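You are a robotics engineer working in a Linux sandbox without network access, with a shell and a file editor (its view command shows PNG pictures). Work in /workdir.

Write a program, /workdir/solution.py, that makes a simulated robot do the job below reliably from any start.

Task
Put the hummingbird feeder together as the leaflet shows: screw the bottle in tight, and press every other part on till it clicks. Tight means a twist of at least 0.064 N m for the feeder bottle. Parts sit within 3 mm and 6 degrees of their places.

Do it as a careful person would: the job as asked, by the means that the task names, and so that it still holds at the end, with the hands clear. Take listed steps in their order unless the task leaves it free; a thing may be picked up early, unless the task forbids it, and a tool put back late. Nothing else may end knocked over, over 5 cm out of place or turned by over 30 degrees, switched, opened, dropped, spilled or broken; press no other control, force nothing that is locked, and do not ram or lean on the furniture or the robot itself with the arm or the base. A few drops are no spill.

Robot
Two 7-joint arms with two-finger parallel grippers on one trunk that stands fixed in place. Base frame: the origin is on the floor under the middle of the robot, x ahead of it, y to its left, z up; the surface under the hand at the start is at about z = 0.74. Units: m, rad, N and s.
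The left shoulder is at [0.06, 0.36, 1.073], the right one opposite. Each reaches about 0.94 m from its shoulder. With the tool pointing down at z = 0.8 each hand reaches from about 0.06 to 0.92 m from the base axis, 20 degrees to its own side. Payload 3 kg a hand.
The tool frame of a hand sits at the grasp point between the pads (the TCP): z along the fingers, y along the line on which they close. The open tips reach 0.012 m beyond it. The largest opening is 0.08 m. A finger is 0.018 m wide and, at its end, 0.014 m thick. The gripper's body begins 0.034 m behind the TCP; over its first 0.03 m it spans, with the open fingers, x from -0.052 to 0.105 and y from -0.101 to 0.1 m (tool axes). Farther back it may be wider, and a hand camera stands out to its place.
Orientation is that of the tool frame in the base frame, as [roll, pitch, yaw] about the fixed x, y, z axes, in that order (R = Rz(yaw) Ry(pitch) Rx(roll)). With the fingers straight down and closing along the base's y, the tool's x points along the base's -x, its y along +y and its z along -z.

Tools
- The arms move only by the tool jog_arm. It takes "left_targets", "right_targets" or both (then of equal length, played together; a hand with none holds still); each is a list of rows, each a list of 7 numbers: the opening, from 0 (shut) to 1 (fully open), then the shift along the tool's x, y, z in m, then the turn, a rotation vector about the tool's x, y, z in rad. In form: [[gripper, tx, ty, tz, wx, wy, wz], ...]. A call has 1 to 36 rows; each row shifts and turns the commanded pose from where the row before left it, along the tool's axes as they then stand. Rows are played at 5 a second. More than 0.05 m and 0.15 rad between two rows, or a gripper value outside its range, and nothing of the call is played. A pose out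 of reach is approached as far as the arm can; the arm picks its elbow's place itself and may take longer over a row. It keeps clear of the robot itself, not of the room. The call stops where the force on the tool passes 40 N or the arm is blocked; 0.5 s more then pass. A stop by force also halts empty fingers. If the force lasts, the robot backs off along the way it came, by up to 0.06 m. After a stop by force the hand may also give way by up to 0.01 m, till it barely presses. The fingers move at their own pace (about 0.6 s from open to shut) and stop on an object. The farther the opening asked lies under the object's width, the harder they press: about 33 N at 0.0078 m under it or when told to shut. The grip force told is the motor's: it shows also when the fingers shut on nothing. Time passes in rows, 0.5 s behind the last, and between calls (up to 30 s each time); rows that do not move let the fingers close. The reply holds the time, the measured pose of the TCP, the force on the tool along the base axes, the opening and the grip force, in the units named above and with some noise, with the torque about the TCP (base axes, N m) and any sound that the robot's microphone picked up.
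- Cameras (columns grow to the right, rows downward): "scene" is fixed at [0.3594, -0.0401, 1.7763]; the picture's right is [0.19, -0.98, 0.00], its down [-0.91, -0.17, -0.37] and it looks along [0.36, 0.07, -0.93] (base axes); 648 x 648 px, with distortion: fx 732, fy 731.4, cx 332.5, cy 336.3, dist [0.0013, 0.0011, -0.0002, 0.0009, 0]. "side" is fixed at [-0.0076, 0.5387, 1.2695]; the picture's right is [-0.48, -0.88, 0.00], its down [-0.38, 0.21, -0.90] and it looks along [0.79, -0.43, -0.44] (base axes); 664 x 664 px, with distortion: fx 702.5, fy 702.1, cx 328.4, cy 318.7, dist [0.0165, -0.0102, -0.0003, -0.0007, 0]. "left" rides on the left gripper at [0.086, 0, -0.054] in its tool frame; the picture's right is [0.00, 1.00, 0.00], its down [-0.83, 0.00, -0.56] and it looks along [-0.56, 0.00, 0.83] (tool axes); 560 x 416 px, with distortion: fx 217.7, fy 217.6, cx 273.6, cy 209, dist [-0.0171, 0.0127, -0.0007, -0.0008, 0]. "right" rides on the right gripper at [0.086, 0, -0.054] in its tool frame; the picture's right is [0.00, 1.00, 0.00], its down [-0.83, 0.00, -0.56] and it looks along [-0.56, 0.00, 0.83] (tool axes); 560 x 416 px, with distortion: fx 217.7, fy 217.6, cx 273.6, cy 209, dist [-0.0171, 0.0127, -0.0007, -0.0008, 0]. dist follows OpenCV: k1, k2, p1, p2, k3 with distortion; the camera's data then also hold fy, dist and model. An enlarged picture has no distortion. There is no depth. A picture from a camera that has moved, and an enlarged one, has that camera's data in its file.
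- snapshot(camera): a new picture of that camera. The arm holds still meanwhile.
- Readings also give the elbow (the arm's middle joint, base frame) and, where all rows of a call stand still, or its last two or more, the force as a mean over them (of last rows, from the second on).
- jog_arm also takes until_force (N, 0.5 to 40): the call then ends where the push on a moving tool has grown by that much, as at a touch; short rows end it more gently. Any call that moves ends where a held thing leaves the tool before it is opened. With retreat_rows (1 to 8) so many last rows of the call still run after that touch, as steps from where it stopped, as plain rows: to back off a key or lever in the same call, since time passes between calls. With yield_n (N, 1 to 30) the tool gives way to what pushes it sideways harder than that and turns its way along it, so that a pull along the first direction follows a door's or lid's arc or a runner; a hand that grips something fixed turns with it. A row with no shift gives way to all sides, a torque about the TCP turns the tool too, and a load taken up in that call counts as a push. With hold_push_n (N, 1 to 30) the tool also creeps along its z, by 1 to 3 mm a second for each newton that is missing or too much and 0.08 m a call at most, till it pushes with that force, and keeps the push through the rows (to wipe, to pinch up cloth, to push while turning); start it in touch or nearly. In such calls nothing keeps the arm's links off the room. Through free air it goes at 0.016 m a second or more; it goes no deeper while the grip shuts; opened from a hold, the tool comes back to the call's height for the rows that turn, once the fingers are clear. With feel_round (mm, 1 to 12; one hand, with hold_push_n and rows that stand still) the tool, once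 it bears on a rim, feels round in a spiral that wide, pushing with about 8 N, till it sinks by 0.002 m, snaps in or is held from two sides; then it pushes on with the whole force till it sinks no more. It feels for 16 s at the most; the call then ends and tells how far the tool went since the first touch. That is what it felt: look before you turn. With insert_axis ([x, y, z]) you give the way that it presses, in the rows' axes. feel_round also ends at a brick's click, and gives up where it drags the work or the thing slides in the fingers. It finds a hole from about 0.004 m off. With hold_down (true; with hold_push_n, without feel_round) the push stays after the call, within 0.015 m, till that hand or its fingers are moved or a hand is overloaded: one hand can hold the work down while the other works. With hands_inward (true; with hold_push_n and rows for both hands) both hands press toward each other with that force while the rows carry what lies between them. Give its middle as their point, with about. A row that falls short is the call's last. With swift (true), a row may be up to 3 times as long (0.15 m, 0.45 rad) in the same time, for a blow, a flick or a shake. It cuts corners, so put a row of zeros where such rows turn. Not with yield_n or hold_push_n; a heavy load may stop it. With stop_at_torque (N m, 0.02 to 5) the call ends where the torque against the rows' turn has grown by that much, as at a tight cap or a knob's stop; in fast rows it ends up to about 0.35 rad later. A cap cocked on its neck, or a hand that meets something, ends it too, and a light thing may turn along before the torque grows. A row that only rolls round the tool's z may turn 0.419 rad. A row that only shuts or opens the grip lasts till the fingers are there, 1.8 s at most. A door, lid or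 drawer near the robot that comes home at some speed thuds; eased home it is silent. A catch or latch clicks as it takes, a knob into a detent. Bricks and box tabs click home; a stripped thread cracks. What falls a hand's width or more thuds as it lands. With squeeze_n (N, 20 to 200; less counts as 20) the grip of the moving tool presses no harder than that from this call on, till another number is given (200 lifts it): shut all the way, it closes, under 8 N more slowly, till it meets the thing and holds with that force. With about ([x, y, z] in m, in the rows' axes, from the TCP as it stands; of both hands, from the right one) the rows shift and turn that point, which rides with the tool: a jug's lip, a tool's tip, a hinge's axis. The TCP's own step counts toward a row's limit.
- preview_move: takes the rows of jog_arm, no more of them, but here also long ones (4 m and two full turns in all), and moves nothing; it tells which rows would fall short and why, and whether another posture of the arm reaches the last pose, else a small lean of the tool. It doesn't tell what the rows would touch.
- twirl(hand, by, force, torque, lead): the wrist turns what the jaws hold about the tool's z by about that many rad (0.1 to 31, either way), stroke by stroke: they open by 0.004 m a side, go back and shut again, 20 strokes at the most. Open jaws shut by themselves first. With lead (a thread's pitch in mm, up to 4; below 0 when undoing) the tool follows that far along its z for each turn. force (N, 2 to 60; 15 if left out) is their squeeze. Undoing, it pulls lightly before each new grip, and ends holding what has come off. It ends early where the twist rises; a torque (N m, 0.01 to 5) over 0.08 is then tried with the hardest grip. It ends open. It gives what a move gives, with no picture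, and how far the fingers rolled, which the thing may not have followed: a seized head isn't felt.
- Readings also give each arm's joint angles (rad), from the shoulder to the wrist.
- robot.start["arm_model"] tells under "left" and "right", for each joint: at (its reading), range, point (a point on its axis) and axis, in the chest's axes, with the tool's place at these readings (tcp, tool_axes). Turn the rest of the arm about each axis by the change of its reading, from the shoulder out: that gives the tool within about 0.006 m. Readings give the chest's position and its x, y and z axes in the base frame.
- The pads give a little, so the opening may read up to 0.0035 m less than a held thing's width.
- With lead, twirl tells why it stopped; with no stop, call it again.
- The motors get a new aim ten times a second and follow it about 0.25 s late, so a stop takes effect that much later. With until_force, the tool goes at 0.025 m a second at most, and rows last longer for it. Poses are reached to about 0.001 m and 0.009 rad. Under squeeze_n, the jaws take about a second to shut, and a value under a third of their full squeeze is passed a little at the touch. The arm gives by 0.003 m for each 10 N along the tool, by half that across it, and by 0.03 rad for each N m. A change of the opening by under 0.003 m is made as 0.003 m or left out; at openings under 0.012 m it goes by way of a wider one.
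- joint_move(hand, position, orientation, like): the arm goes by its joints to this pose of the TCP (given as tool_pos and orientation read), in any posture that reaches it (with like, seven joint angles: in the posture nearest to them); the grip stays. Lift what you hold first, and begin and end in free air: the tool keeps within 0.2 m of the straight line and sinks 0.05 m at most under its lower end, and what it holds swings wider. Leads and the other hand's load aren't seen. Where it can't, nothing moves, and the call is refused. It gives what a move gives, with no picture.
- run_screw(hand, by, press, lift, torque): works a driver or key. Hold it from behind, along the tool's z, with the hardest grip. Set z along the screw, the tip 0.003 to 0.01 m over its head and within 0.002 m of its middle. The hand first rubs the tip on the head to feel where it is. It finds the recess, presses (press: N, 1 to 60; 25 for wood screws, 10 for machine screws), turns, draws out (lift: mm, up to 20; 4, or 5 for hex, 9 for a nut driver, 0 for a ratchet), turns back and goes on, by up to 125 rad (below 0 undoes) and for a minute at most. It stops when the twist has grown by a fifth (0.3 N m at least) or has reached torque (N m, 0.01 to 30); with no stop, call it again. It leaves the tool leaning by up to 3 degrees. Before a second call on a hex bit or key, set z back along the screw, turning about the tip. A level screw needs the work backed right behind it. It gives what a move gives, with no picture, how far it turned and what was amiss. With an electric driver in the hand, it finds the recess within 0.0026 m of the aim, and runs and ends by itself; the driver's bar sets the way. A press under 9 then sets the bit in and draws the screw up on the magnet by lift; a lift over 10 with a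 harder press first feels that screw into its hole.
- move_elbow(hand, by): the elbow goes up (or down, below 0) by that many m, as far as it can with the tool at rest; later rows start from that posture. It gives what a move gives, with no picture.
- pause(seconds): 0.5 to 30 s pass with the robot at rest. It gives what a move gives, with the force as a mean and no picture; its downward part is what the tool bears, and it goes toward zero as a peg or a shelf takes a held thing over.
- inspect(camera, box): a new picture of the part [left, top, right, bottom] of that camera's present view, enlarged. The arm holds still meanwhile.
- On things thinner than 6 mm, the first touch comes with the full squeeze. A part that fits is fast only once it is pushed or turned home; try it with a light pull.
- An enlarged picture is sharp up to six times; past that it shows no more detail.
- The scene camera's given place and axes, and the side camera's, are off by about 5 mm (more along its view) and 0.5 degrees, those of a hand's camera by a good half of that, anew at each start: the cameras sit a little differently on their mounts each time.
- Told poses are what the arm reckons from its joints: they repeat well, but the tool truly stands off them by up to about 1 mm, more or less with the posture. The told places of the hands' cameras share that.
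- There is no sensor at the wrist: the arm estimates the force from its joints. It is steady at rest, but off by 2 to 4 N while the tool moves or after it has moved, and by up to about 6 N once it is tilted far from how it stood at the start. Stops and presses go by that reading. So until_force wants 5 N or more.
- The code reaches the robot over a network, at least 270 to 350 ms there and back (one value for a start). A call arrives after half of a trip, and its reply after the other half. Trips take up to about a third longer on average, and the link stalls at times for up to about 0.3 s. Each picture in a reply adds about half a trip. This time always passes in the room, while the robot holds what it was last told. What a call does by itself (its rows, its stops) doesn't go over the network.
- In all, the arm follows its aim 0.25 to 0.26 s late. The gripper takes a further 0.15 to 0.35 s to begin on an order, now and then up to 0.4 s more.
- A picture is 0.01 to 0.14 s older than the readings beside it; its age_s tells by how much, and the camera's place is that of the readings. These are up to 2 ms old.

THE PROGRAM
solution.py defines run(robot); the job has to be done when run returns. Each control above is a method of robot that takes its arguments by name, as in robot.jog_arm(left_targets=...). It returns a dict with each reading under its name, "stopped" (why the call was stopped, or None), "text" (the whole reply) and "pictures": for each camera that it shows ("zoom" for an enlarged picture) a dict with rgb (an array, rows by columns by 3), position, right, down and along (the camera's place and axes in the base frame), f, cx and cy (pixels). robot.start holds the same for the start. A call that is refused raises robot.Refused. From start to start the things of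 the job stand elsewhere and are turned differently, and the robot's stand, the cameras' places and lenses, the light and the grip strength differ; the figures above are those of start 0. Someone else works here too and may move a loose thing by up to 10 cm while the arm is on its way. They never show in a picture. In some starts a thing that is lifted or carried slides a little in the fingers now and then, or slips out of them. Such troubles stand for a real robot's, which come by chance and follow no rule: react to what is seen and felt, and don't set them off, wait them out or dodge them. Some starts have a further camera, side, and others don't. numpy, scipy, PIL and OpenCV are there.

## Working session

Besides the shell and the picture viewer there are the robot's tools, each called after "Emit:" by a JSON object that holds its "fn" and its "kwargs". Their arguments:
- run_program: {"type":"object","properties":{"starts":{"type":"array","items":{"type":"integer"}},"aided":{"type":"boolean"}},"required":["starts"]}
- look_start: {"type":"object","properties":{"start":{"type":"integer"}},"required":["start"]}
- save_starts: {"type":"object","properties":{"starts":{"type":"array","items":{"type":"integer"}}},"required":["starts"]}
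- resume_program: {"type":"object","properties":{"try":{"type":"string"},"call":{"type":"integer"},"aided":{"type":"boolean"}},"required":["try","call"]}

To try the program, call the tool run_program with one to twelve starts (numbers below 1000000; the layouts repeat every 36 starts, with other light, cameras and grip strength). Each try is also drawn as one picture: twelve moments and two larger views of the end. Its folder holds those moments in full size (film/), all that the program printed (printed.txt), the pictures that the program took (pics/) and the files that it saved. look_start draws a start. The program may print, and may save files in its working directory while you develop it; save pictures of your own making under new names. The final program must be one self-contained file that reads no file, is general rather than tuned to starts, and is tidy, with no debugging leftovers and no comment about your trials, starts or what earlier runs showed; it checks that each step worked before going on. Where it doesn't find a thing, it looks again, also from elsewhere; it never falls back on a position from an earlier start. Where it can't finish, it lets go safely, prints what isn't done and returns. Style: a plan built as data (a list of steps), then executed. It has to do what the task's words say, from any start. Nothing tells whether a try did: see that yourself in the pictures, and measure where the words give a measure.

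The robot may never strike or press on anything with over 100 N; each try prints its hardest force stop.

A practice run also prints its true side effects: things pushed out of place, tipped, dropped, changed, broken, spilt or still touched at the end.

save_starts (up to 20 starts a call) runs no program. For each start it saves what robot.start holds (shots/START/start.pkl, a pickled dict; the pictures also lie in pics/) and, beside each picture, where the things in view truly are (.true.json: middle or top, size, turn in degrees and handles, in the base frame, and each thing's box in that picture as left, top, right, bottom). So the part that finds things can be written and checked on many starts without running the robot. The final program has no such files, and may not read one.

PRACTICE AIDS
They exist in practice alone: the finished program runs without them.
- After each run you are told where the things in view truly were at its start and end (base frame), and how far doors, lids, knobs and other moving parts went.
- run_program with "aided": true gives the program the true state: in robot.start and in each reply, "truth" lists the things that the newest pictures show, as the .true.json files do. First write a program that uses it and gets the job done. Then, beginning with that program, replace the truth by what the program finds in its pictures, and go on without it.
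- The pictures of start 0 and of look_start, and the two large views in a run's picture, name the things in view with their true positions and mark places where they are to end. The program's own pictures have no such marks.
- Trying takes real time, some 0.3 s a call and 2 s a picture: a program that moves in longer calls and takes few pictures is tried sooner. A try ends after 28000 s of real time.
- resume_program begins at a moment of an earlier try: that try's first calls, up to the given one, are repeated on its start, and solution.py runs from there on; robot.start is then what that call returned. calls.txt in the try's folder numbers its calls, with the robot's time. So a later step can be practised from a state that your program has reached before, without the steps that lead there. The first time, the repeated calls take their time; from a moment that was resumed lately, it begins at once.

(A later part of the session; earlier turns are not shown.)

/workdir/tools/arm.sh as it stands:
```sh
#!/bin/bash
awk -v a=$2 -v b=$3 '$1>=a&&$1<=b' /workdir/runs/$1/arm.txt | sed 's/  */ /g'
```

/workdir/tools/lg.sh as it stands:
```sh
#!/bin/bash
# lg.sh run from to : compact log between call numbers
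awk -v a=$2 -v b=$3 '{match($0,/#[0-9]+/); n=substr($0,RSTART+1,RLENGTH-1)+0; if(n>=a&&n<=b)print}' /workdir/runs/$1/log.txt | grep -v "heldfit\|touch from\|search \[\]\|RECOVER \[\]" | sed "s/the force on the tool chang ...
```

```bash
cd /workdir && cat src/e_hands.py
```

```text
# ---------------------------------------------------------------- handling parts

EASY_REACH = 0.72       # from a shoulder, for work on the dish
PLUMB_REACH = 0.77      # from a shoulder, with the fingers straight down


def opening_for(thing):
    return thing.shape().waist + (0.016 if thing.kind is BOTTLE else 0.01)


class Hands:
    """Looking, reaching, picking up and putting down, with either arm."""

    def __init__(self, robot):
        self.arms = [Arm(robot, 'left'), Arm(robot, 'right')]
        self.bench = Bench()

    # getting about

    def route(self, arm, goal):
        """Up, across over whatever is near the way, and down."""
        body = np.vstack((finger_points(arm.gap), PALM, *(arm.load.pieces() if arm.load else ())))
        hang = max(tool[2, 3] - apply(tool, body)[:, 2].min() for tool in (arm.tool, goal))
        way = np.linspace(arm.tool[:2, 3], goal[:2, 3], 20)
        tops = [piece[:, 2].max() for thing in self.bench.things for piece in thing.pieces()
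                if length(way - thing.xy).min() < thing.kind.radius + 0.2]
        cruise = max([TABLE + 0.02, *tops]) + hang + 0.012
        return [at_height(tool, max(cruise, tool[2, 3])) for tool in (arm.tool, goal)] + [goal]

    def cross(self, arm, goal):
        """Follows the route to a pose. The upper arm twists as the hand goes about; an empty one is untwisted first."""
        if abs(arm.twist) > 0.3 and not arm.load:
            arm.move(shifted(self.route(arm, goal)[0], 0.03 * UP))
            arm.swing_to(arm.tool)
        arm.move(*self.route(arm, goal))

    def park(self, arm):
        if length(arm.tool[:3, 3] - arm.rest[:3, 3]) > 0.02:
            self.cross(arm, arm.rest)

    def give_way(self, arm):
        self.park(self.arms[self.arms[0] is arm])

    def travel(self, arm, goal):
        self.give_way(arm)
        self.cross(arm, goal)

    @staticmethod
    def swinging_pose(arm, xy):
        """The pose, high up and drawn in, from which the hand swings to point level, and back to it."""
        return hand_pose(polar(0.58, arm.bearing(xy), 1.05) + (*arm.shoulder[:2], 0), arm.bearing(xy) - 2.5 * arm.side)

    def point_down(self, arm):
        if points_level(arm.tool):
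            goal = self.swinging_pose(arm, arm.tool[:2, 3])
            arm.move(at_height(arm.tool, goal[2, 3]), placed(arm.tool, goal[:3, 3]))
            arm.swing_to(goal)

    def easiest(self, arm, tools, costs, tries=6):
        """The cheapest of these tool poses that the arm can get to, with its index; None if there is none."""
        self.give_way(arm)
        costs = costs + arm.strain(tools) + 0.12 * angle_between(tools, arm.tool)
        for index in np.argsort(costs)[:tries]:
            if np.isfinite(costs[index]) and arm.reaches(*self.route(arm, tools[index])):
                return index
        return None

    def near(self, xy, reach):
        """The arms that have this place within that distance, the nearer first."""
        arms = sorted(self.arms, key=lambda arm: length(arm.shoulder[:2] - xy))
        return [arm for arm in arms if length(arm.shoulder[:2] - xy) <= reach]

    # looking

    def survey(self):
        """Looks over the table from above, with both hands, and maps it."""
        sights = []
        for arm in self.arms:
            for x, y, yaw in ((0.54, 0.06, -0.1), (0.54, 0.34, 0.0), (0.44, 0.34, 1.1))[::arm.side]:
                yaw *= arm.side
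                self.travel(arm, hand_pose((x, y * arm.side, 1.05), yaw, (-0.2 * np.cos(yaw), 0)))
                sights.append(Sight(arm.look()))
        self.bench.things = []
        self.bench.chart(sights)
        self.search(KINDS)

    def search(self, kinds, around=None):
        """Looks from other places and sides till all loose things of these kinds are found."""
        beside = [bottle.xy + polar(0.06, k * QUARTER)[:2] for bottle in self.bench.all(BOTTLE) for k in range(4)]
        spots = [*self.bench.lookouts(), *beside]
        here = self.bench.centre() if around is None else around
        for index, xy in enumerate([here, *sorted(spots, key=lambda spot: length(spot - here))[:20]]):
            if not self.bench.missing(kinds):
                return
            self.view_from_above(self.near(xy, np.inf)[0], xy, (0, 1.2, -1.2)[index % 3])

    def view_from_above(self, arm, xy, turn=0.0):
        turns = np.array([0, 1.2, -1.2])
        place = self.bench.inland(self.drawn_in(arm, xy))
        tools = np.array([hand_pose((*place, 1.0), arm.bearing(xy) + option) for option in turns])
        choice = self.easiest(arm, tools, self.bench.risk(arm, tools, WIDEST) + np.abs(turns - turn))
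        if choice is not None:
            self.travel(arm, tools[choice])
            self.bench.note(Sight(arm.look()))

    def find(self, kind):
        """The loose things of a kind, looked for again if need be."""
        if not self.bench.all(kind):
            self.search([kind])
        if not self.bench.all(kind):
            raise Setback(f'no {kind.name} is in sight', Thing(kind, upright(self.bench.centre())))
        return self.bench.all(kind)[:self.bench.due(kind)]

    @staticmethod
    def drawn_in(arm, xy, reach=EASY_REACH):
        return arm.shoulder[:2] + polar(np.clip(length(xy - arm.shoulder[:2]), 0.36, reach), arm.bearing(xy))[:2]

    def identify(self, arm, thing, view):
        """Measures a thing in a near view. If it is not there, or not upright, it counts as lost."""
        frame, support = measure(view, thing)
        if support < (0.6 if thing.kind in (DISH, BOTTLE) else 0.75):
            thing.doubt = 0.01
            self.bench.note(Sight(view))
            frame, support = measure(view, thing)
        if support < 0.5:
            self.bench.drop(thing)
            raise Setback(f'the {thing.kind.name} is not as it was', thing)
        self.bench.update(thing, frame, 0.0)
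        thing.doubt = 0.001
        if thing not in self.bench.things:
            self.bench.things.append(thing)

    def views_round(self, arm, xy, stances):
        """Views of a place from several sides: for each a turn of the hand and its height, higher if need be."""
        views, places = [], [self.bench.inland(self.drawn_in(arm, xy, reach)) for reach in (0.75, 0.7)]
        for turn, z in stances:
            tools = np.array([hand_pose((*place, z + rise), arm.bearing(xy) + turn * arm.side)
                              for rise in (0, 0.06, 0.12) for place in places])
            choice = self.easiest(arm, tools, self.bench.risk(arm, tools, WIDEST) + np.arange(len(tools)))
            if choice is not None:
                arm.opening = WIDEST
                self.travel(arm, tools[choice])
                views.append(arm.look())
        return views

    def calibrate(self, arm):
        """Finds how a hand's camera sits on its mount, from views of a large part all round."""
        if arm.calibrated:
            return
        target = min(self.find(DISH)[:1] + self.bench.all(COVER)[:1], key=lambda t: length(t.xy - arm.shoulder[:2]))
        views = self.views_round(arm, target.xy, ((1.3, 0.87), (0, 0.91), (-1.3, 0.87), (-2.6, 0.9), (0, 0.86)))
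        if len(views) < 3:
            raise Setback(f'the {arm.name} hand cannot look at the {target.kind.name} from enough sides')
        self.bench.note(Sight(views[-1]))
        frame, support, mount = fit(views, target, search=0.012, calibrate=True)
        if support < 0.7:
            raise Setback(f'the {arm.name} camera could not be checked against the {target.kind.name}')
        arm.eye.mount, arm.calibrated = mount, True
        self.bench.update(target, frame, 0.001)

    def inspect(self, arm, thing):
        """Goes over a thing to measure it."""
        place = (*self.drawn_in(arm, thing.xy, PLUMB_REACH), thing.middle[2] + thing.kind.height / 2 + 0.07)
        tools = np.array([hand_pose(place, arm.bearing(thing.xy) + turn) for turn in (0, 0.8, -0.8)])
        choice = self.easiest(arm, tools, self.bench.risk(arm, tools, WIDEST))
        if choice is None:
            raise Setback(f'no view of the {thing.kind.name}')
        self.travel(arm, tools[choice])
        self.identify(arm, thing, arm.look())

    # picking up

    def grip_costs(self, arm, thing, tools, lean, without=()):
        tilt = np.pi - np.arccos(np.clip(tools[:, 2, 2], -1, 1))
        costs = self.bench.risk(arm, tools, opening_for(thing), thing, without) + arm.strain(tools)
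        costs += 5 * length(tools[:, :2, 3] - thing.xy)
        return np.where(tilt <= lean + 0.01, costs + 2.5 * tilt, np.inf)

    def can_grip(self, thing, arms, lean=np.inf, without=(), tools=None):
        """The arm that grips a thing best, leaning no more than that; None if none can."""
        tools = grips(thing) if tools is None else tools
        costs = [self.grip_costs(arm, thing, tools, lean, without).min() for arm in arms]
        return arms[np.argmin(costs)] if np.isfinite(costs).any() else None

    def pick(self, arm, thing, lean=np.inf, options=grips):
        """Looks at a thing from just over it, grips it and lifts it."""
        def choose():
            tools = options(thing)
            choice = self.easiest(arm, tools, self.grip_costs(arm, thing, tools, lean) - np.minimum(arm.strain(tools), 9))
            if choice is None:
                raise Setback(f'no way to grip the {thing.kind.name}')
            return tools[choice]

        self.calibrate(arm)
        arm.opening = WIDEST
        standoff = 0.06 if thing.kind.height < 0.1 and thing.kind.radius < 0.03 else 0.09
        for _ in range(3):
            lookout = shifted(choose(), standoff * UP)
            self.travel(arm, lookout)
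            view = arm.look()
            self.identify(arm, thing, view)
            self.bench.note(Sight(view), thing)
            grip = choose()
            if length(grip[:2, 3] - lookout[:2, 3]) < 0.03:
                break
        self.lift(arm, thing, grip, opening_for(thing))

    def lift(self, arm, thing, grip, opening):
        arm.opening = opening
        top = max(piece[:, 2].max() for piece in thing.pieces())
        above = at_height(grip, max(top + 0.018, grip[2, 3] + 0.01))
        nearby = angle_between(grip, arm.tool) < 0.1 and length(grip[:2, 3] - arm.tool[:2, 3]) < 0.03
        self.bench.bad_grips.append(grip)
        arm.move(*[above] if nearby else self.route(arm, above))
        arm.jog(arm.rows([grip], 0.005), rest=2, until_force=10)
        if arm.tool[2, 3] > grip[2, 3] + 0.004:
            raise Setback(f'the fingers met something on the way to the {thing.kind.name}')
        arm.close_on(thing.shape())
        self.bench.bad_grips.pop()
        arm.load = thing.moved(np.linalg.inv(arm.tool))
        arm.load.pose[1, 3] -= arm.load.middle[1]
        self.bench.drop(thing)
        arm.move(shifted(arm.tool, 0.035 * UP), step=0.015)

    def check_load(self, arm, view):
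        """Measures how the load sits in the fingers, as it may have slid."""
        def from_guess(shift, play):
            guess = arm.load.moved(view.tool @ pose(shift))
            return fit([view], guess, play, view.tool[:3, :3], 0.004, held=True)

        frame, support = from_guess((0, 0, 0), (0.0005, 0.0005, 0.0012, 0.005, 0.008, 0.1))
        if support < (0.69 if arm.load.kind in (COVER, BOTTLE) else 0.55):
            slid = best_of(from_guess((x, 0, z), (0.0015, 0.0005, 0.003, 0.005, 0.08, 0.15))
                           for x, z in ((0, 0), (0, 0.004), (0, 0.008), (-0.004, 0), (0.004, 0)))
            if slid[1] > support + 0.06:
                frame, support = slid
        if support < 0.4:
            raise Setback(f'the {arm.load.kind.name} has shifted in the fingers')
        arm.load.pose = np.linalg.inv(view.tool) @ (turn_to_pegs(view, frame) if arm.load.kind is COVER else frame)

    # putting down

    def holds(self, arm, frames):
        """The tool poses that bring the load into these poses, and the risk of each."""
        tools = frames @ np.linalg.inv(arm.load.pose)
        return tools, self.bench.risk(arm, tools, opening_for(arm.load))

    def free_poses(self, kind, resting, merit):
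        """A part's resting pose, turned and moved to clear table, with the costs; merit rates for what is to come."""
        spots = GRID[::8, ::8][self.bench.margin[::8, ::8] > kind.radius + 0.02]
        turned = [pose(turn=yaw * UP) @ resting for yaw in np.arange(12) * np.pi / 6]
        frames = np.tile(turned, (len(spots), 1, 1))
        frames[:, :2, 3] += np.repeat(spots, len(turned), 0)
        corners = np.vstack(kind.outline)
        footprint = cells(carried(frames, np.vstack([corners[::len(corners) // 30] * (k, k, 1) for k in (0, 0.5, 1)])))
        room = np.minimum(self.bench.room(), self.bench.margin + 0.01)[footprint].min(1)
        costs = np.where(room > 0.02, 20 * np.maximum(0.07 - room, 0), np.inf) + merit(frames)
        return frames, costs + 30 * np.maximum(0.125 - self.bench.leeway[cells(frames[:, :2, 3])], 0)

    def put_down(self, arm, frames, costs):
        """Sets the load down in the best of these poses."""
        kind = arm.load.kind
        costs = costs + 3 * length(frames[:, :2, 3] - arm.tool[:2, 3])
        best = np.argsort(costs + arm.strain(frames @ np.linalg.inv(arm.load.pose)))[:300]
        tools, risk = self.holds(arm, frames[best])
        choice = self.easiest(arm, tools, costs[best] + risk, 12)
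        if choice is None:
            raise Setback(f'no place to put the {kind.name}')
        self.travel(arm, shifted(tools[choice], 0.025 * UP))
        if arm.touch(tools[choice], beyond=0.012) > 0.012:
            raise Setback(f'the {kind.name} did not come down on the table')
        self.bench.things.append(replace(arm.load, pose=frames[best][choice], doubt=0.004))
        self.let_go(arm)

    def let_go(self, arm, rise=0.05):
        arm.load = None
        if arm.opening == 0:
            arm.set_fingers(arm.gap + 0.012)
        arm.move(shifted(arm.tool, rise * UP), step=0.015)

    def handy(self, frames):
        """Rates poses by how easily an arm that works on the dish takes a part from there."""
        arms = self.near(self.bench.site, EASY_REACH + 0.03) or self.arms
        reach = np.min([np.abs(length(frames[:, :2, 3] - arm.shoulder[:2]) - 0.58) for arm in arms], 0)
        return 30 * np.maximum(reach - 0.12, 0) + 8 * np.maximum(0.2 - length(frames[:, :2, 3] - self.bench.site), 0)

    def upendable(self, frames):
        """Rates poses of the lying bottle by how easily it is stood on the peg from there."""
        arm = self.near(self.find(PEG)[0].xy, np.inf)[0]
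        sample_pose = lying((0, 0), 0)
        strain = arm.strain(frames @ np.linalg.inv(sample_pose) @ upending_grips(sample_pose)[1])
        return 3 * np.minimum(strain, 3)

    def first_to_move(self, thing):
        """The thing, if an arm can grip it; else a neighbour that is in the way and can be gripped; else None."""
        neighbours = sorted((t for t in self.bench.things if t.kind not in (DISH, PEG) or t is thing),
                            key=lambda t: length(t.xy - thing.xy))
        for part in neighbours[:4]:
            if self.can_grip(thing, self.arms, without=[part]) and self.can_grip(part, self.arms):
                return part
        return None

    def shift(self, thing):
        """Moves a loose part to a clear and handy place or, to begin with, what keeps the fingers from it."""
        if not self.first_to_move(thing):
            nearest = self.near(thing.xy, np.inf)[0]
            self.calibrate(nearest)
            self.inspect(nearest, thing)
        part = self.first_to_move(thing)
        if not part:
            raise Setback(f'the {thing.kind.name} is out of reach')
        arm = self.can_grip(part, self.arms)
        self.pick(arm, part)
        self.put_aside(arm)

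    def put_aside(self, arm):
        """Sets the load on clear table, as near upright as the hand can tilt, or the bottle back on the peg."""
        load = arm.load
        if load.kind is not BOTTLE:
            tool = hand_pose((0, 0, 0), 0, (np.clip(setting_tilt(load.pose[:3, 2]), TILTS.min(), TILTS.max()), 0))
            fingers = finger_points(opening_for(load)) - 0.0015 * tool[2, :3]
            lowest = apply(tool, np.vstack((fingers, *load.pieces())))[:, 2].min()
            resting = shifted(tool @ load.pose, (TABLE - lowest) * UP)
            return self.put_down(arm, *self.free_poses(load.kind, resting, self.handy))
        if slant(load.pose) < 2.6:
            return self.put_down(arm, *self.free_poses(BOTTLE, lying((0, 0), 0), self.upendable))
        frames = self.poses_on_peg()
        choice = self.easiest(arm, *self.holds(arm, frames))
        if choice is None:
            raise Setback('the bottle cannot be brought over the draining peg')
        self.put_on_peg(arm, frames[choice])

    def poses_on_peg(self):
        peg = self.find(PEG)[0]
        return np.array([upright(peg.xy, yaw, TABLE + ON_PEG) for yaw in np.radians(np.arange(0, 360, 10))])

    def put_on_peg(self, arm, frame):
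        """Stands the bottle that the hand holds on the draining peg, neck down."""
        self.travel(arm, shifted(frame @ np.linalg.inv(arm.load.pose), 0.05 * UP))
        self.check_load(arm, arm.look())
        goal = frame @ np.linalg.inv(arm.load.pose)
        for offset in (0, 0.004, -0.004, 0.008, -0.008):
            aim = shifted(goal, polar(offset, hand_yaw(goal)))
            arm.move(at_height(arm.tool, aim[2, 3] + 0.042), shifted(aim, 0.042 * UP), step=0.01)
            arm.move(shifted(aim, 0.036 * UP), step=0.01)
            if arm.touch(aim, beyond=0.008) < 0.008:
                self.bench.things.append(Thing(BOTTLE, frame, 0.003, 9))
                arm.load = None
                arm.set_fingers(WIDEST)
                return arm.move(arm.tool @ pose((0, 0, -0.06)), step=0.015)
        raise Setback('the bottle did not slide over the draining peg')
```

```bash
cd /workdir && cat src/c_arm.py src/d_bench.py
```

```text
# ---------------------------------------------------------------- the arms

WIDEST = 0.08
DOWNWARD = pose(turn=(0, np.pi, 0))


def hand_pose(place, yaw=0.0, lean=(0, 0)):
    """The tool pointing down, turned by yaw (at 0 its camera faces ahead), then swung toward lean, by its length."""
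    return pose(place, (lean[1], -lean[0], 0)) @ pose(turn=(0, 0, yaw)) @ DOWNWARD


def hand_yaw(tool):
    return np.arctan2(-tool[..., 1, 0] - tool[..., 0, 1], tool[..., 1, 1] - tool[..., 0, 0])


def hand_lean(tool):
    return polar(np.pi - slant(tool), heading(tool[:, 2]))[:2]


def points_level(tool):
    return slant(tool) < 2.25


def as_row(step):
    return (*step[:3, 3], *Rotation.from_matrix(step[:3, :3]).as_rotvec())


class Arm:
    """One arm with its gripper and camera. What it holds is its load, posed in the tool frame."""

    def __init__(self, robot, name):
        self.robot, self.name = robot, name
        self.side = 1 if name == 'left' else -1
        self.shoulder = np.add(robot.start['chest position'], robot.start['arm_model'][name]['point'][1])
        self.rest = hand_pose((0.55, 0.38 * self.side, 1.08))
        self.read(robot.start)
        self.opening, self.load, self.held_gap = WIDEST, None, 0.0
        self.calibrated = self.clicked = False
        picture = robot.start['pictures'][name]
        camera = pose(picture['position'])
        camera[:3, :3] = Rotation.from_matrix(np.c_[picture['right'], picture['down'], picture['along']]).as_matrix()
        self.eye = Eye(np.linalg.inv(self.tool) @ camera, table_tint(picture['rgb']))

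    def read(self, reply):
        turn = Rotation.from_euler('xyz', reply[f'{self.name}_orientation']).as_rotvec()
        self.tool = pose(reply[f'{self.name}_tool_pos'], turn)
        self.gap = reply[f'{self.name}_finger_gap']
        self.twist = reply[f'{self.name}_joint angles'][2]

    def call(self, control, **arguments):
        try:
            return getattr(self.robot, control)(**arguments)
        except self.robot.Refused as refusal:
            raise Setback(f'{control} was refused: {refusal}') from refusal

    def heed(self, reply):
        """Reads the reply to a move, with what was heard and whether the load is still there."""
        self.read(reply)
        for sound in re.findall('snap|click|pop', reply['text'].partition('heard')[2]):
            self.clicked = sound != 'pop'
        if self.load and self.gap < self.held_gap - 0.008:
            lost, self.load = self.load.moved(self.tool), None
            raise Setback(f'the {lost.kind.name} slipped out of the fingers', lost)

    def bearing(self, places):
        return heading(np.moveaxis(places[..., :2] - self.shoulder[:2], -1, 0))

    def spin(self, tools):
        """How far the wrist is turned from the middle of its range."""
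        return wrap(hand_yaw(tools) - self.bearing(tools[..., :3, 3]) + self.side * np.pi / 4)

    def strain(self, tools):
        """0 for an easy pose, more toward the ends of the arm's reach and the wrist's turn, inf beyond them."""
        axis = tools[..., :3, 2]
        wrist = tools[..., :3, 3] - 0.207 * axis - self.shoulder
        along = np.sum(wrist * axis, -1)
        stretch = np.hypot(length(wrist - along[..., None] * axis) - 0.088, along)
        spin = np.abs(self.spin(tools))
        strain = ramp(stretch, 0.62, 0.705) ** 2 + 2 * ramp(stretch, 0.705, 0.717) + 0.4 * ramp(spin, 1.0, 2.6) ** 2
        strain += ramp(-self.side * np.cross(wrist, axis)[..., 2] / length(wrist), 0.1, 0.5)    # the elbow swings out
        return np.where((stretch < 0.717) & (stretch > 0.26) & (spin < 2.6), strain, np.inf)

    def forearms(self, tools, swivel):
        """For each tool pose a frame in the wrist's hinge: x back along the forearm, z along the hinge, inward.

        The elbow is taken to be up, and swung aside so that the forearm heads that much off the arm's bearing.
        """
        axis = tools[:, :3, 2]
        hinge = wrist = tools[:, :3, 3] - 0.207 * axis
        for _ in range(3):
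            reach, bearing = hinge - self.shoulder, self.bearing(hinge)
            span = np.clip(length(reach), 0.2, 0.718)
            pitch = np.arcsin(reach[:, 2] / length(reach)) - np.arccos((0.0476 + span ** 2) / (0.7856 * span)) - 0.212
            along = polar(np.cos(pitch), bearing + swivel, np.sin(pitch)).T
            across = np.cross(along, axis)
            bent_back = (np.cross(reach, across)[:, 2] < 0) & (length(across) < 0.6)
            across /= (length(across) * np.where(bent_back, -1, 1))[:, None]
            hinge = wrist - 0.088 * np.cross(axis, across)
        return np.stack((-along, np.cross(along, across), -self.side * across, hinge), -1)

    def rows(self, stations, step=0.04):
        """Rows for jog_arm that lead through these poses, turning the way that the wrist can."""
        poses = [self.tool]
        for end in stations:
            begin = poses[-1]
            turn = self.spin(end) - self.spin(begin) + wrap(self.bearing(end[:3, 3]) - self.bearing(begin[:3, 3]))
            shift, swing = end[:3, 3] - begin[:3, 3], hand_lean(end) - hand_lean(begin)
            count = int(max(length(shift) / step, np.hypot(turn, length(swing)) / 0.115)) + 1
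            poses += [hand_pose(begin[:3, 3] + shift * t, hand_yaw(begin) + turn * t, hand_lean(begin) + swing * t)
                      for t in np.arange(1, count + 1) / count]
        return [as_row(np.linalg.inv(a) @ b) for a, b in zip(poses, poses[1:])]

    def targets(self, rows):
        return {f'{self.name}_targets': [[self.opening / WIDEST, *map(float, row)] for row in rows]}

    def jog(self, rows=(), rest=0, **options):
        """Plays rows, then that many that stand still, and returns the last reply."""
        rows = [*rows, *[(0,) * 6] * rest]
        for first in range(0, len(rows), 36):
            reply = self.call('jog_arm', **self.targets(rows[first:first + 36]), **options)
            self.heed(reply)
            if reply['stopped']:
                break
        return reply

    def play(self, rows, rest=2, **options):
        stopped = self.jog(rows, rest, **options)['stopped']
        if stopped:
            raise Setback(f'the {self.name} arm {stopped}')

    def move(self, *stations, step=0.04, **options):
        self.play(self.rows(stations, step), **options)

    def swing_to(self, goal):
        """Goes to a pose by its joints, into the posture with the elbow up."""
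        wrist = (1.7, 1, -2.5) if points_level(goal) else (0, 1, self.side * self.spin(goal) - np.pi / 4)
        like = (-self.side * self.bearing(goal[:3, 3]), 0.5, 0, 1.9, *wrist)
        orientation = Rotation.from_matrix(goal[:3, :3]).as_euler('xyz')
        self.heed(self.call('joint_move', hand=self.name, position=goal[:3, 3].tolist(),
                            orientation=orientation.tolist(), like=np.array(like).tolist()))

    def reaches(self, *stations):
        """Whether the robot finds that the arm can follow this way."""
        rows = self.rows(stations)
        stride = -(-len(rows) // 36)
        joined = []
        for first in range(0, len(rows), stride):
            step = np.linalg.multi_dot([np.eye(4), *(pose(row[:3], row[3:]) for row in rows[first:first + stride])])
            joined.append(as_row(step))
        try:
            return 'every row is in reach' in self.call('preview_move', **self.targets(joined))['text']
        except Setback:
            return False

    def set_fingers(self, opening):
        self.opening = min(opening, WIDEST)
        self.jog(rest=1)

    def close_on(self, kind):
        self.set_fingers(0)
        self.held_gap = self.gap
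        if not 0.4 * kind.waist < self.gap < kind.waist + 0.004:
            raise Setback(f'the fingers did not close on the {kind.name}')

    def touch(self, goal, beyond=0.004):
        """Goes toward a pose, and a little lower, till something is felt. Returns how far over it; inf for no touch."""
        stopped = self.jog(self.rows([shifted(goal, -beyond * UP)], 0.002), rest=2, until_force=6)['stopped']
        return self.tool[2, 3] - goal[2, 3] if stopped else np.inf

    def press(self, last_step=0.001):
        """Presses down, harder and harder, till a click is heard. A longer last step presses a little harder still."""
        for force in (10, 18, 25, 30):
            if not self.clicked:
                self.jog(rest=6, hold_push_n=force)
        if not self.clicked:
            self.jog(self.rows([shifted(self.tool, -0.014 * UP)], last_step), until_force=37)

    def look(self):
        picture = self.call('snapshot', camera=self.name)['pictures'][self.name]
        return View(picture, self.eye, self.tool, self.gap, self.load)


# ---------------------------------------------------------------- what is where

PALM = np.vstack((box(np.linspace(-0.035, 0.035, 8), np.linspace(-0.102, 0.102, 21), (-0.034,)),
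                  box((-0.035, 0.035), np.linspace(-0.102, 0.102, 11), (-0.06, -0.1)),
                  box(np.linspace(0.065, 0.105, 5), (-0.02, -0.007, 0.007, 0.02), (-0.044,)),
                  box((0.115,), (-0.02, 0, 0.02), (-0.06, -0.08)),
                  lathe([(60, -120), (75, -170), (75, -250)], 16)))
FOREARM = np.vstack((lathe([(45, -50), (52, -15), (52, 20), (52, 55), (50, 90), (40, 115), (20, 128)], 12),
                     box((0.07, 0.11, 0.15), (-0.04, 0.04), np.linspace(-0.03, 0.11, 5))))


def finger_points(gap):
    return np.array([(x, side * (gap / 2 + share * thick), z) for side in (-1, 1)
                     for z, thick in ((0.012, 0.014), (-0.007, 0.017), (-0.02, 0.023))
                     for x in np.linspace(-0.009, 0.009, 4) for share in np.linspace(0, 1, 4)])


def carried(frames, points):
    """The points as each of many frames holds them."""
    return np.einsum('nij,pj->npi', frames[:, :3, :3], points) + frames[:, None, :3, 3]


def relief(things):
    """A map of how high the things stand."""
    heights = np.zeros(GRID.shape[:2], np.float32)
    for piece in sorted((piece for thing in things for piece in thing.pieces()), key=lambda p: p[:, 2].max()):
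        fill_hull(heights, (piece[:, 1::-1] - CORNER[::-1]) / CELL, float(piece[:, 2].max()))
    return heights


class Bench:
    """What is known of the table: its top, what rises behind it, the loose things and the parts on the dish."""

    def __init__(self):
        self.things, self.fitted = [], []
        self.hazards = []       # parts that lie anyhow and wait to be set right
        self.bad_grips = []     # tool poses in which a grip has failed
        self.margin = self.backdrop = self.leeway = self.site = None

    def all(self, kind):
        return sorted((t for t in self.things if t.kind is kind), key=lambda t: -t.sightings)

    def due(self, kind):
        return kind.count - sum(part.kind is kind for part in self.fitted)

    def missing(self, kinds=KINDS):
        return [kind for kind in kinds if len(self.all(kind)) < self.due(kind)]

    def centre(self):
        return np.mean([thing.xy for thing in self.things] or GRID[self.margin > 0], 0)

    def lookouts(self):
        return GRID[::64, ::64][self.margin[::64, ::64] > 0.02]

    def drop(self, thing):
        self.things = [t for t in self.things if t is not thing]

    def standing(self, without=()):
        return [thing for thing in self.things + self.hazards if thing not in without]

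    def chart(self, sights):
        """Maps the table top. What ends it, as seen from the robot, is taken to rise steeply."""
        bare, seen = sum(s.bare * 1 for s in sights), sum(s.seen * 1 for s in sights)
        top = cv2.morphologyEx((bare > 0.45 * seen).astype(np.uint8), cv2.MORPH_OPEN, disc(0.008))
        self.margin = room_inside(convex_patch(largest_patch(top)))
        for sight in sights:
            self.note(sight)
        top |= (room_inside(relief(self.things) == 0) < 0.04) & (bare > 0) | (relief(self.things) > 0)
        top = largest_patch(cv2.morphologyEx(top, cv2.MORPH_CLOSE, disc(0.025))) & (self.margin > 0)
        top = ~largest_patch(~top)
        self.margin = room_inside(top)
        radius, sector = length(GRID), ((heading(np.moveaxis(GRID, -1, 0)) + np.pi) / 0.01).astype(int)
        near, far = np.full((2, sector.max() + 1), np.inf)
        np.minimum.at(near, sector[top], radius[top])
        beyond = ~top & (radius > near[sector] + 0.08)
        np.minimum.at(far, sector[beyond], radius[beyond])
        depth = radius - far[sector]
        self.backdrop = np.where(depth > 0, TABLE + 2 * depth, 0).astype(np.float32)
        self.leeway = room_inside(top | ~beyond & np.isfinite(near[sector]))

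    def inland(self, xy):
        """The nearest place where the hand can turn all round, clear of whatever stands at the table's back and ends."""
        places = np.vstack(([xy], GRID[::4, ::4].reshape(-1, 2)))
        places = places[self.leeway[cells(places)] > 0.125]
        return places[np.argmin(length(places - xy))]

    def note(self, sight, measured=None, but=None):
        """Takes in what a view shows: things that are new, that have moved or that are gone."""
        self.things = [thing for thing in self.things if thing is measured or not sight.lacks(thing)]
        for new in sight.things([kind for kind in KINDS if self.due(kind) and kind is not but], self.fitted):
            same = [t for t in self.all(new.kind) if length(t.xy - new.xy) < 2 * new.kind.radius + 0.006]
            covered = any(t.kind.radius > new.kind.radius > length(t.xy - new.xy) - t.kind.radius + 0.009
                          for t in self.things if new.kind is not BOTTLE)
            if same and measured not in same:
                self.update(same[0], new.pose, new.doubt)
            elif not same and not covered and self.margin[cells(new.xy)] > 0.012:
                self.things.append(new)

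    @staticmethod
    def update(thing, frame, doubt):
        """Gives a thing a newly seen pose, unless the old one was surer and still agrees."""
        new = thing.at(frame)
        frame = new.settled()
        thing.sightings += 1
        if doubt <= thing.doubt or length(new.xy - thing.xy) > doubt + thing.doubt:
            if thing.kind is DISH:
                frame = upright(new.xy, thing.yaw + wrap(new.yaw - thing.yaw, QUARTER))
            thing.pose, thing.doubt = frame, doubt

    def risk(self, arm, tools, gap, target=None, without=(), least=0.0025):
        """For each tool pose: 0 if the hand is well clear of everything, more if it is close, inf if it would touch."""
        ground = np.maximum(self.backdrop, TABLE)
        others = np.maximum(relief(self.standing((target, *without))), ground)
        everything = np.maximum(relief(self.standing(without)), ground)
        fingers = carried(tools, finger_points(gap))
        body = np.hstack((carried(tools, PALM), *(carried(arm.forearms(tools, s), FOREARM) for s in (-0.08, 0.08))))
        risk = np.zeros(len(tools))
        for spare, price in ((least, np.inf), (0.0025, 2), (0.0075, 0.6), (0.0125, 0.3), (0.02, 0.15)):
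            touches = np.any(fingers[..., 2] < cv2.dilate(others, disc(spare))[cells(fingers)] + 0.0005, 1)
            wider = cv2.dilate(everything, disc(spare + 0.005))
            touches |= np.any(body[..., 2] < wider[cells(body)] + min(0.6 * spare, 0.004), 1)
            risk[touches] += price
        for grip in self.bad_grips:
            risk += 2 * (length(tools[:, :3, 3] - grip[:3, 3]) < 0.012) * (angle_between(tools, grip) < 0.2)
        return risk

    def room(self, without=()):
        """For each cell, how far it is to the nearest thing or to the place that is kept for the dish."""
        free = relief(self.standing(without)) == 0
        if self.site is not None:
            free &= length(GRID - self.site) > DISH.radius + 0.005
        return room_inside(free)


def grip_across(frame, along, tilt, roll=0.0, side=np.pi):
    """A grip on a lying part, that far from its foot: the fingers tilted toward the foot and rolled about the part."""
    axes = pose(apply(frame, (0, 0, along)), heading(-frame[:, 2]) * UP) @ pose(turn=(roll, 0, 0))
    return axes @ pose(0.004 * UP, (0, -tilt, 0)) @ pose(turn=side * UP) @ DOWNWARD


def grips(thing):
    """The tool poses that grip a part."""
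    kind = thing.shape()
    if thing.lies:
        return np.array([grip_across(thing.pose, along, tilt, roll, side) for along in (0.018, 0.064, 0.09, 0.118)
                         for side in (0, np.pi) for roll in (0, -0.17, 0.17, -0.33, 0.33, -0.45, 0.45)
                         for tilt in np.radians(np.arange(-50, 51, 10))])
    yaws = np.radians(np.arange(0, 360, 15))
    if thing.kind is FLOWER:
        yaws = thing.yaw + QUARTER + np.arange(10) * kind.period / 2
    if thing.kind is COVER or thing.fitted:
        yaws = thing.yaw + np.radians([a + b for a in (45, 135, 225, 315) for b in (-15, 0, 15)])
    tools = []
    for tilt in np.radians((0, -7, 7, -14, 14, -21, 21, -28, -35, -42, -46)):
        centre = apply(thing.pose, (0, 0, kind.ledge + 0.012 * np.cos(tilt) + 0.009 * abs(np.sin(tilt))))
        short = 0.25 * kind.waist * (tilt < -0.75)      # at the end of the reach, the pads' far corners will do
        tools += [hand_pose(centre + polar(short, yaw), yaw, polar(tilt, yaw)[:2]) for yaw in yaws]
    return np.array(tools)


TILTS = np.radians((0, -7, 7, -14, 14, -21, 21, -28, -35, -42, -49))     # that the hand can have at the table


def setting_tilt(axis):
    """The tilt of the hand that brings this axis, given in the tool frame, upright."""
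    return np.arctan2(-axis[..., 0], -axis[..., 2])


def stray_grips(thing):
    """Grips on a part that lies anyhow, with their costs: best across its axis, and so that it can be stood up."""
    if thing.kind is BOTTLE:
        tools = grips(thing)
        return tools, 5 * length(tools[:, :2, 3] - thing.xy) + 2.5 * np.arccos(np.clip(-tools[:, 2, 2], -1, 1))
    centre, axis = apply(thing.pose, (thing.kind.ledge + 0.008) * UP), thing.pose[:3, 2]
    tools = np.array([hand_pose(centre + polar(aside, yaw, rise), yaw, polar(tilt, yaw)[:2])
                      for tilt in TILTS for yaw in heading(axis) + np.radians(np.arange(0, 360, 15))
                      for rise in (0.004, 0.007, 0.01, 0.0135) for aside in (0, 0.005, -0.005)])
    held = axis @ tools[:, :3, :3]
    tilt = setting_tilt(held)
    costs = 6 * np.abs(held[:, 1]) + 200 * length(tools[:, :3, 3] - centre) + np.arccos(np.clip(-tools[:, 2, 2], -1, 1))
    return tools, costs + 1.2 * np.abs(tilt) + 5 * np.abs(tilt - np.clip(tilt, TILTS.min(), TILTS.max()))


def upending_grips(frame):
    """The grips on the lying bottle from which the hand can stand it on its neck, which its camera then sees."""
    return np.array([grip_across(frame, 0.118, tilt) for tilt in np.radians((30, 25, 20))])
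```

```bash
cd /workdir && ls runs/034_start44; cat runs/034_start44/printed.txt | head -30; grep -n "setback" runs/034_start44/log.txt | head
```

```text
arm.txt
calls.txt
film
film.png
log.txt
map.png
pics
printed.txt
solution.py
views.pkl
setback (stand the bottle on the draining peg): the bottle slipped out of the fingers
setback (stand the bottle on the draining peg): no bottle is in sight
setback (stand the bottle on the draining peg): no bottle is in sight
setback (stand the bottle on the draining peg): no bottle is in sight
setback (stand the bottle on the draining peg): no bottle is in sight
setback (stand the bottle on the draining peg): no bottle is in sight
setback (stand the bottle on the draining peg): no bottle is in sight
setback (stand the bottle on the draining peg): no bottle is in sight
not done: stand the bottle on the draining peg; set the bottle into the dish; screw the bottle tight; press th
148:[495s #274] setback (stand the bottle on the draining peg): the bottle slipped out of the fingers
163:[932s #493] setback (stand the bottle on the draining peg): no bottle is in sight
176:[1349s #698] setback (stand the bottle on the draining peg): no bottle is in sight
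182:[1549s #791] setback (stand the bottle on the draining peg): no bottle is in sight
188:[1747s #886] setback (stand the bottle on the draining peg): no bottle is in sight
194:[1948s #981] setback (stand the bottle on the draining peg): no bottle is in sight
200:[2142s #1074] setback (stand the bottle on the draining peg): no bottle is in sight
206:[2342s #1169] setback (stand the bottle on the draining peg): no bottle is in sight
```

```bash
cd /workdir && tools/lg.sh 034_start44 255 290 200; tools/arm.sh 034_start44 262 276; sed -n 262,278p runs/034_start44/calls.txt | cut -c1-200
```

```text
#257] holds 0.0371 at [ 2.7101 0.0316 15.7904] lean 7 spin -0.72
#260] jog right {uf: 6} [0.7599, -0.3094, 0.7558] f [-1.7, -0.3, -0.4] tz -0.01 gap 0.0371 
#260] touched at [-0.1 0.6 -0.2]
#262] put hanger cap [ 0.7592 -0.31 ]
#262] done: lay the hanger cap ready
#265] saw draining peg [ 0.7725 -0.1792] yaw 0.0 0.99 err=[ 0.5 -0.2] z=[0.74, 0.782] tilt=0
#265] pick right bottle [ 0.597 -0.214]
#268] saw bottle [ 0.5962 -0.2186] yaw -133.8 0.96 err=[ 0.2 -0.6] z=[0.74, 0.796] tilt=90
#273] holds 0.0551 at [109.6422 -0.0616 43.8857] lean 20 spin -0.27
#274] jog right {} [0.6223, -0.2089, 0.9914] f [-1.3, 0.5, -0.9] tz 0.03 gap 0.0 the held thing left the tool; the commanded p ['heard: thud, thud']
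#274] setback (stand the bottle on the draining peg): the bottle slipped out of the fingers
#276] jog right {} [0.6413, -0.2419, 0.9537] f [-2.3, -0.4, 0.4] tz -0.1 gap 0.0799 ['heard: thud, thud']
#286] stray? bottle [ 0.6413 -0.242 ] 0.95
#286] pose support -0.48
262 jog_ r [ 0.759 -0.31 0.806] e [ 0.34 -0.31 1.24] q [ 0.21 0.78 -0.15 1.67 0.17 0.59 -0.02]
264 jog_ r [ 0.772 -0.18 0.853] e [ 0.34 -0.28 1.22] q [ 0.31 0.84 -0.09 1.38 0.08 0.93 -0.04]
267 jog_ r [ 0.624 -0.183 0.862] e [ 0.28 -0.27 1.3 ] q [ 0.39 0.56 -0.04 1.79 -0.17 1.1 -0.42]
270 jog_ r [ 0.625 -0.188 0.813] e [ 0.3 -0.27 1.27] q [ 0.38 0.65 -0.05 1.79 -0.15 1.01 -0.38]
271 jog_ r [ 0.625 -0.189 0.772] e [ 0.32 -0.26 1.25] q [ 0.38 0.74 -0.05 1.76 -0.15 0.96 -0.37]
272 jog_ r [ 0.626 -0.189 0.772] e [ 0.32 -0.26 1.25] q [ 0.38 0.74 -0.05 1.76 -0.15 0.96 -0.37]
273 jog_ r [ 0.625 -0.189 0.808] e [ 0.3 -0.27 1.27] q [ 0.38 0.67 -0.04 1.77 -0.15 1.03 -0.37]
274 jog_ r [ 0.622 -0.209 0.991] e [ 0.21 -0.33 1.36] q [ 0.12 0.24 0.17 1.96 -0.1 1.04 -1.8 ]
276 jog_ r [ 0.641 -0.242 0.954] e [ 0.22 -0.32 1.36] q [ 0.35 0.27 -0.16 2.03 0.06 0.84 1.25]
262 473.8 s jog_arm
263 474.3 s preview_move
264 476.7 s jog_arm
265 477.0 s snapshot
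266 477.5 s preview_move
267 480.9 s jog_arm
268 481.2 s snapshot
269 482.4 s preview_move
270 484.0 s jog_arm
271 487.0 s jog_arm
272 488.9 s jog_arm
273 490.7 s jog_arm
274 494.6 s jog_arm
275 494.9 s preview_move
276 502.9 s jog_arm
277 503.3 s snapshot
278 503.8 s preview_move
```

View /workdir/runs/034_start44/film.png

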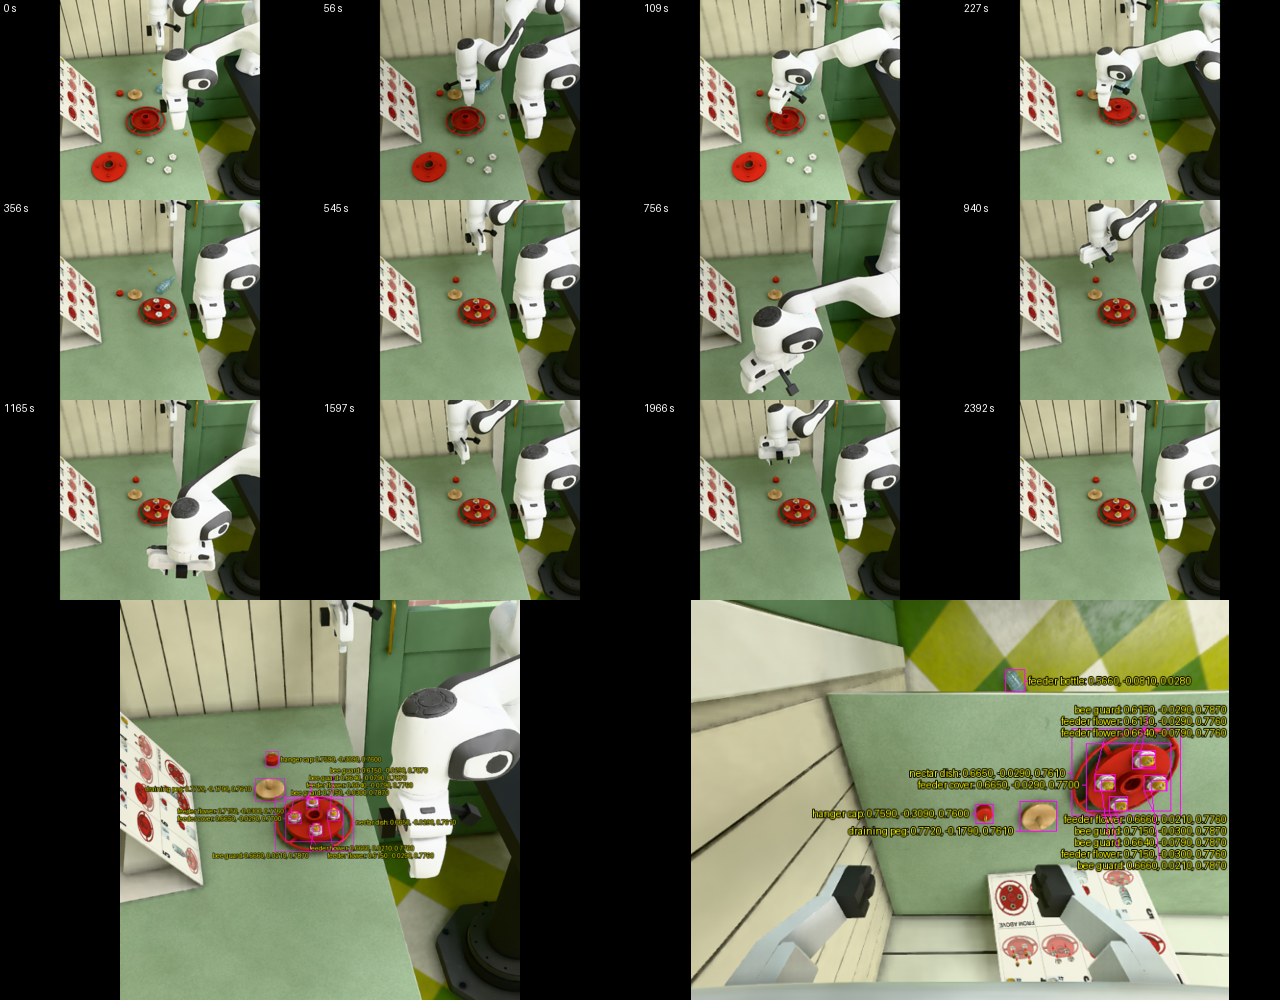

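```bash
cd /workdir && ls runs | sed 's/_start.*//' | sort | uniq -c | tr '\n' ' '; echo; for r in runs/02[0-9]_* runs/03*; do s=$(grep -h "slipped" $r/printed.txt | sed 's/setback //' | tr '\n' ';' | cut -c1-200); [ -n "$s" ] && echo "$r $s | $(tail -1 $r/printed.txt | cut -c1-40)"; done
```

```text
      1 003       1 004       1 005       1 006       1 007       1 008       1 009       1 010       1 011       3 012       1 013       1 014       1 015       2 016       8 017       1 018       8 019       1 020       8 021       4 022       8 023       1 024      10 025       2 026       3 027       4 028       4 029       8 030       8 031       2 032       2 033      10 034 
runs/021_start10 (press bee guard 4 on): the bottle slipped out of the fingers; | not done: press bee guard 4 on; lay the 
runs/021_start3 (press flower 4 on): the flower slipped out of the fingers; | the feeder is together
runs/021_start7 (set the bottle into the dish): the bottle slipped out of the fingers; | the feeder is together
runs/021_start9 (stand the bottle on the draining peg): the bottle slipped out of the fingers; | not done: stand the bottle on the draini
runs/022_start9 (stand): the bottle slipped out of the fingers; | the feeder is together
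runs/023_start1 (press flower 4 on): the flower slipped out of the fingers;(press bee guard 3 on): the bee guard slipped out of the fingers; | the feeder is together
runs/023_start16 (press bee guard 4 on): the bottle slipped out of the fingers;(press bee guard 4 on): the bee guard slipped out of the fingers;(press bee guard 4 on): the bee guard slipped out of the fingers;(press t | the feeder is together
runs/025_start18 (set the dish where both hands can work): the dish slipped out of the fingers;(press the cover on): the cover slipped out of the fingers;(press the cover on): the cover slipped out of the fingers; | not done: press the cover on; press flow
runs/025_start24 (press flower 4 on): the flower slipped out of the fingers; | the feeder is together
runs/025_start25 (set the dish where both hands can work): the bee guard slipped out of the fingers; | not done: press flower 2 on; press flowe
runs/025_start26 (press the cover on): the cover slipped out of the fingers; | not done: press the cover on; press flow
runs/027_start2 (press the cover on): the cover slipped out of the fingers;(press flower 1 on): the flower slipped out of the fingers;(press flower 1 on): the flower slipped out of the fingers; | not done: press flower 1 on; press flowe
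runs/028_start2 (press bee guard 1 on): the bee guard slipped out of the fingers;(press bee guard 1 on): the bee guard slipped out of the fingers;(press bee guard 1 on): the bee guard slipped out of the fingers; | the feeder is together
runs/028_start9 (press flower 1 on): the flower slipped out of the fingers; | not done: press flower 1 on; press flowe
runs/030_start25 (press the cover on): the cover slipped out of the fingers; | the feeder is together
runs/031_start36 (set the dish where both hands can work): the dish slipped out of the fingers; | the feeder is together
runs/033_start37 (press the cover on): the cover slipped out of the fingers;(set the bottle into the dish): the bottle slipped out of the fingers;(set the bottle into the dish): the bottle slipped out of the fingers; | not done: set the bottle into the dish; 
runs/034_start41 (press flower 4 on): the flower slipped out of the fingers; | the feeder is together
runs/034_start43 (set the dish where both hands can work): the dish slipped out of the fingers;(stand the bottle on the draining peg): the bottle slipped out of the fingers; | the feeder is together
runs/034_start44 (stand the bottle on the draining peg): the bottle slipped out of the fingers; | not done: stand the bottle on the draini
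runs/034_start46 (press the cover on): the cover slipped out of the fingers; | the feeder is together
```

```bash
cd /workdir && for r in runs/03[014]*; do echo "== $r: $(grep -c setback $r/printed.txt)  $(tail -1 $r/calls.txt)"; grep -h setback $r/printed.txt | uniq -c | cut -c1-150; done
```

```text
== runs/030_start18: 4  465 883.2 s jog_arm
      1 setback (press bee guard 1 on): the bee guard is not as it was
      1 setback (press bee guard 1 on): no way to grip the bee guard
      1 setback (press bee guard 2 on): no way to grip the bee guard
      1 setback (press bee guard 3 on): the bee guard is not as it was
== runs/030_start25: 1  457 908.3 s jog_arm
      1 setback (press the cover on): the cover slipped out of the fingers
== runs/030_start26: 1  425 852.4 s jog_arm
      1 setback (stand the bottle on the draining peg): the bottle is not as it was
== runs/030_start27: 0  366 705.2 s jog_arm
== runs/030_start28: 1  386 719.2 s jog_arm
      1 setback (press bee guard 1 on): the bee guard is not as it was
== runs/030_start29: 0  429 834.6 s jog_arm
== runs/030_start30: 8  299 548.6 s jog_arm
      1 setback (press bee guard 4 on): the left arm stopped in row 9 (left hand): the arm was blocked (forearm on som
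      1 setback (press bee guard 4 on): the left arm stopped in row 4 (left hand): the arm was blocked; the commanded 
      1 setback (press bee guard 4 on): the left arm stopped in row 4 (left hand): the arm was blocked (forearm on som
      1 setback (press bee guard 4 on): the fingers met something on the way to the bee guard
      1 setback (press bee guard 4 on): the left arm stopped in row 4 (left hand): the arm was blocked; the commanded 
      1 setback (press bee guard 4 on): the left arm stopped in row 4 (left hand): the arm was blocked (forearm on som
      1 setback (press bee guard 4 on): the fingers met something on the way to the bee guard
      1 setback (press bee guard 4 on): the left arm stopped in row 4 (left hand): the arm was blocked; the commanded 
== runs/030_start31: 0  421 808.9 s jog_arm
== runs/031_start30: 0  424 827.0 s jog_arm
== runs/031_start32: 1  415 769.8 s jog_arm
      1 setback (set the dish where both hands can work): the fingers did not close on the bee guard
== runs/031_start33: 1  447 852.4 s jog_arm
      1 setback (press bee guard 3 on): the bee guard did not click onto its seat
== runs/031_start34: 0  415 787.8 s jog_arm
== runs/031_start35: 0  403 755.9 s jog_arm
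== runs/031_start36: 1  431 787.4 s jog_arm
      1 setback (set the dish where both hands can work): the dish slipped out of the fingers
== runs/031_start37: 0  398 774.4 s jog_arm
== runs/031_start38: 0  371 714.6 s jog_arm
== runs/034_start39: 0  385 751.7 s jog_arm
== runs/034_start40: 0  405 796.5 s jog_arm
== runs/034_start41: 3  413 808.4 s jog_arm
      1 setback (press flower 3 on): the fingers did not close on the flower
      1 setback (press flower 3 on): the flower is not as it was
      1 setback (press flower 4 on): the flower slipped out of the fingers
== runs/034_start42: 0  390 756.9 s jog_arm
== runs/034_start43: 5  470 929.3 s jog_arm
      1 setback (set the dish where both hands can work): the dish slipped out of the fingers
      1 setback (press bee guard 3 on): no way to grip the bee guard
      1 setback (press bee guard 3 on): the fingers did not close on the bee guard
      1 setback (press bee guard 3 on): the bee guard is not as it was
      1 setback (stand the bottle on the draining peg): the bottle slipped out of the fingers
== runs/034_start44: 8  1185 2392.3 s jog_arm
      1 setback (stand the bottle on the draining peg): the bottle slipped out of the fingers
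      7 setback (stand the bottle on the draining peg): no bottle is in sight
== runs/034_start45: 4  443 851.1 s jog_arm
      3 setback (press the cover on): the cover has shifted in the fingers
      1 setback (press flower 1 on): the flower is not as it was
== runs/034_start46: 1  509 1013.9 s jog_arm
      1 setback (press the cover on): the cover slipped out of the fingers
== runs/034_start47: 1  403 801.3 s jog_arm
      1 setback (press flower 3 on): the flower is not as it was
== runs/034_start48: 0  342 676.0 s jog_arm
```

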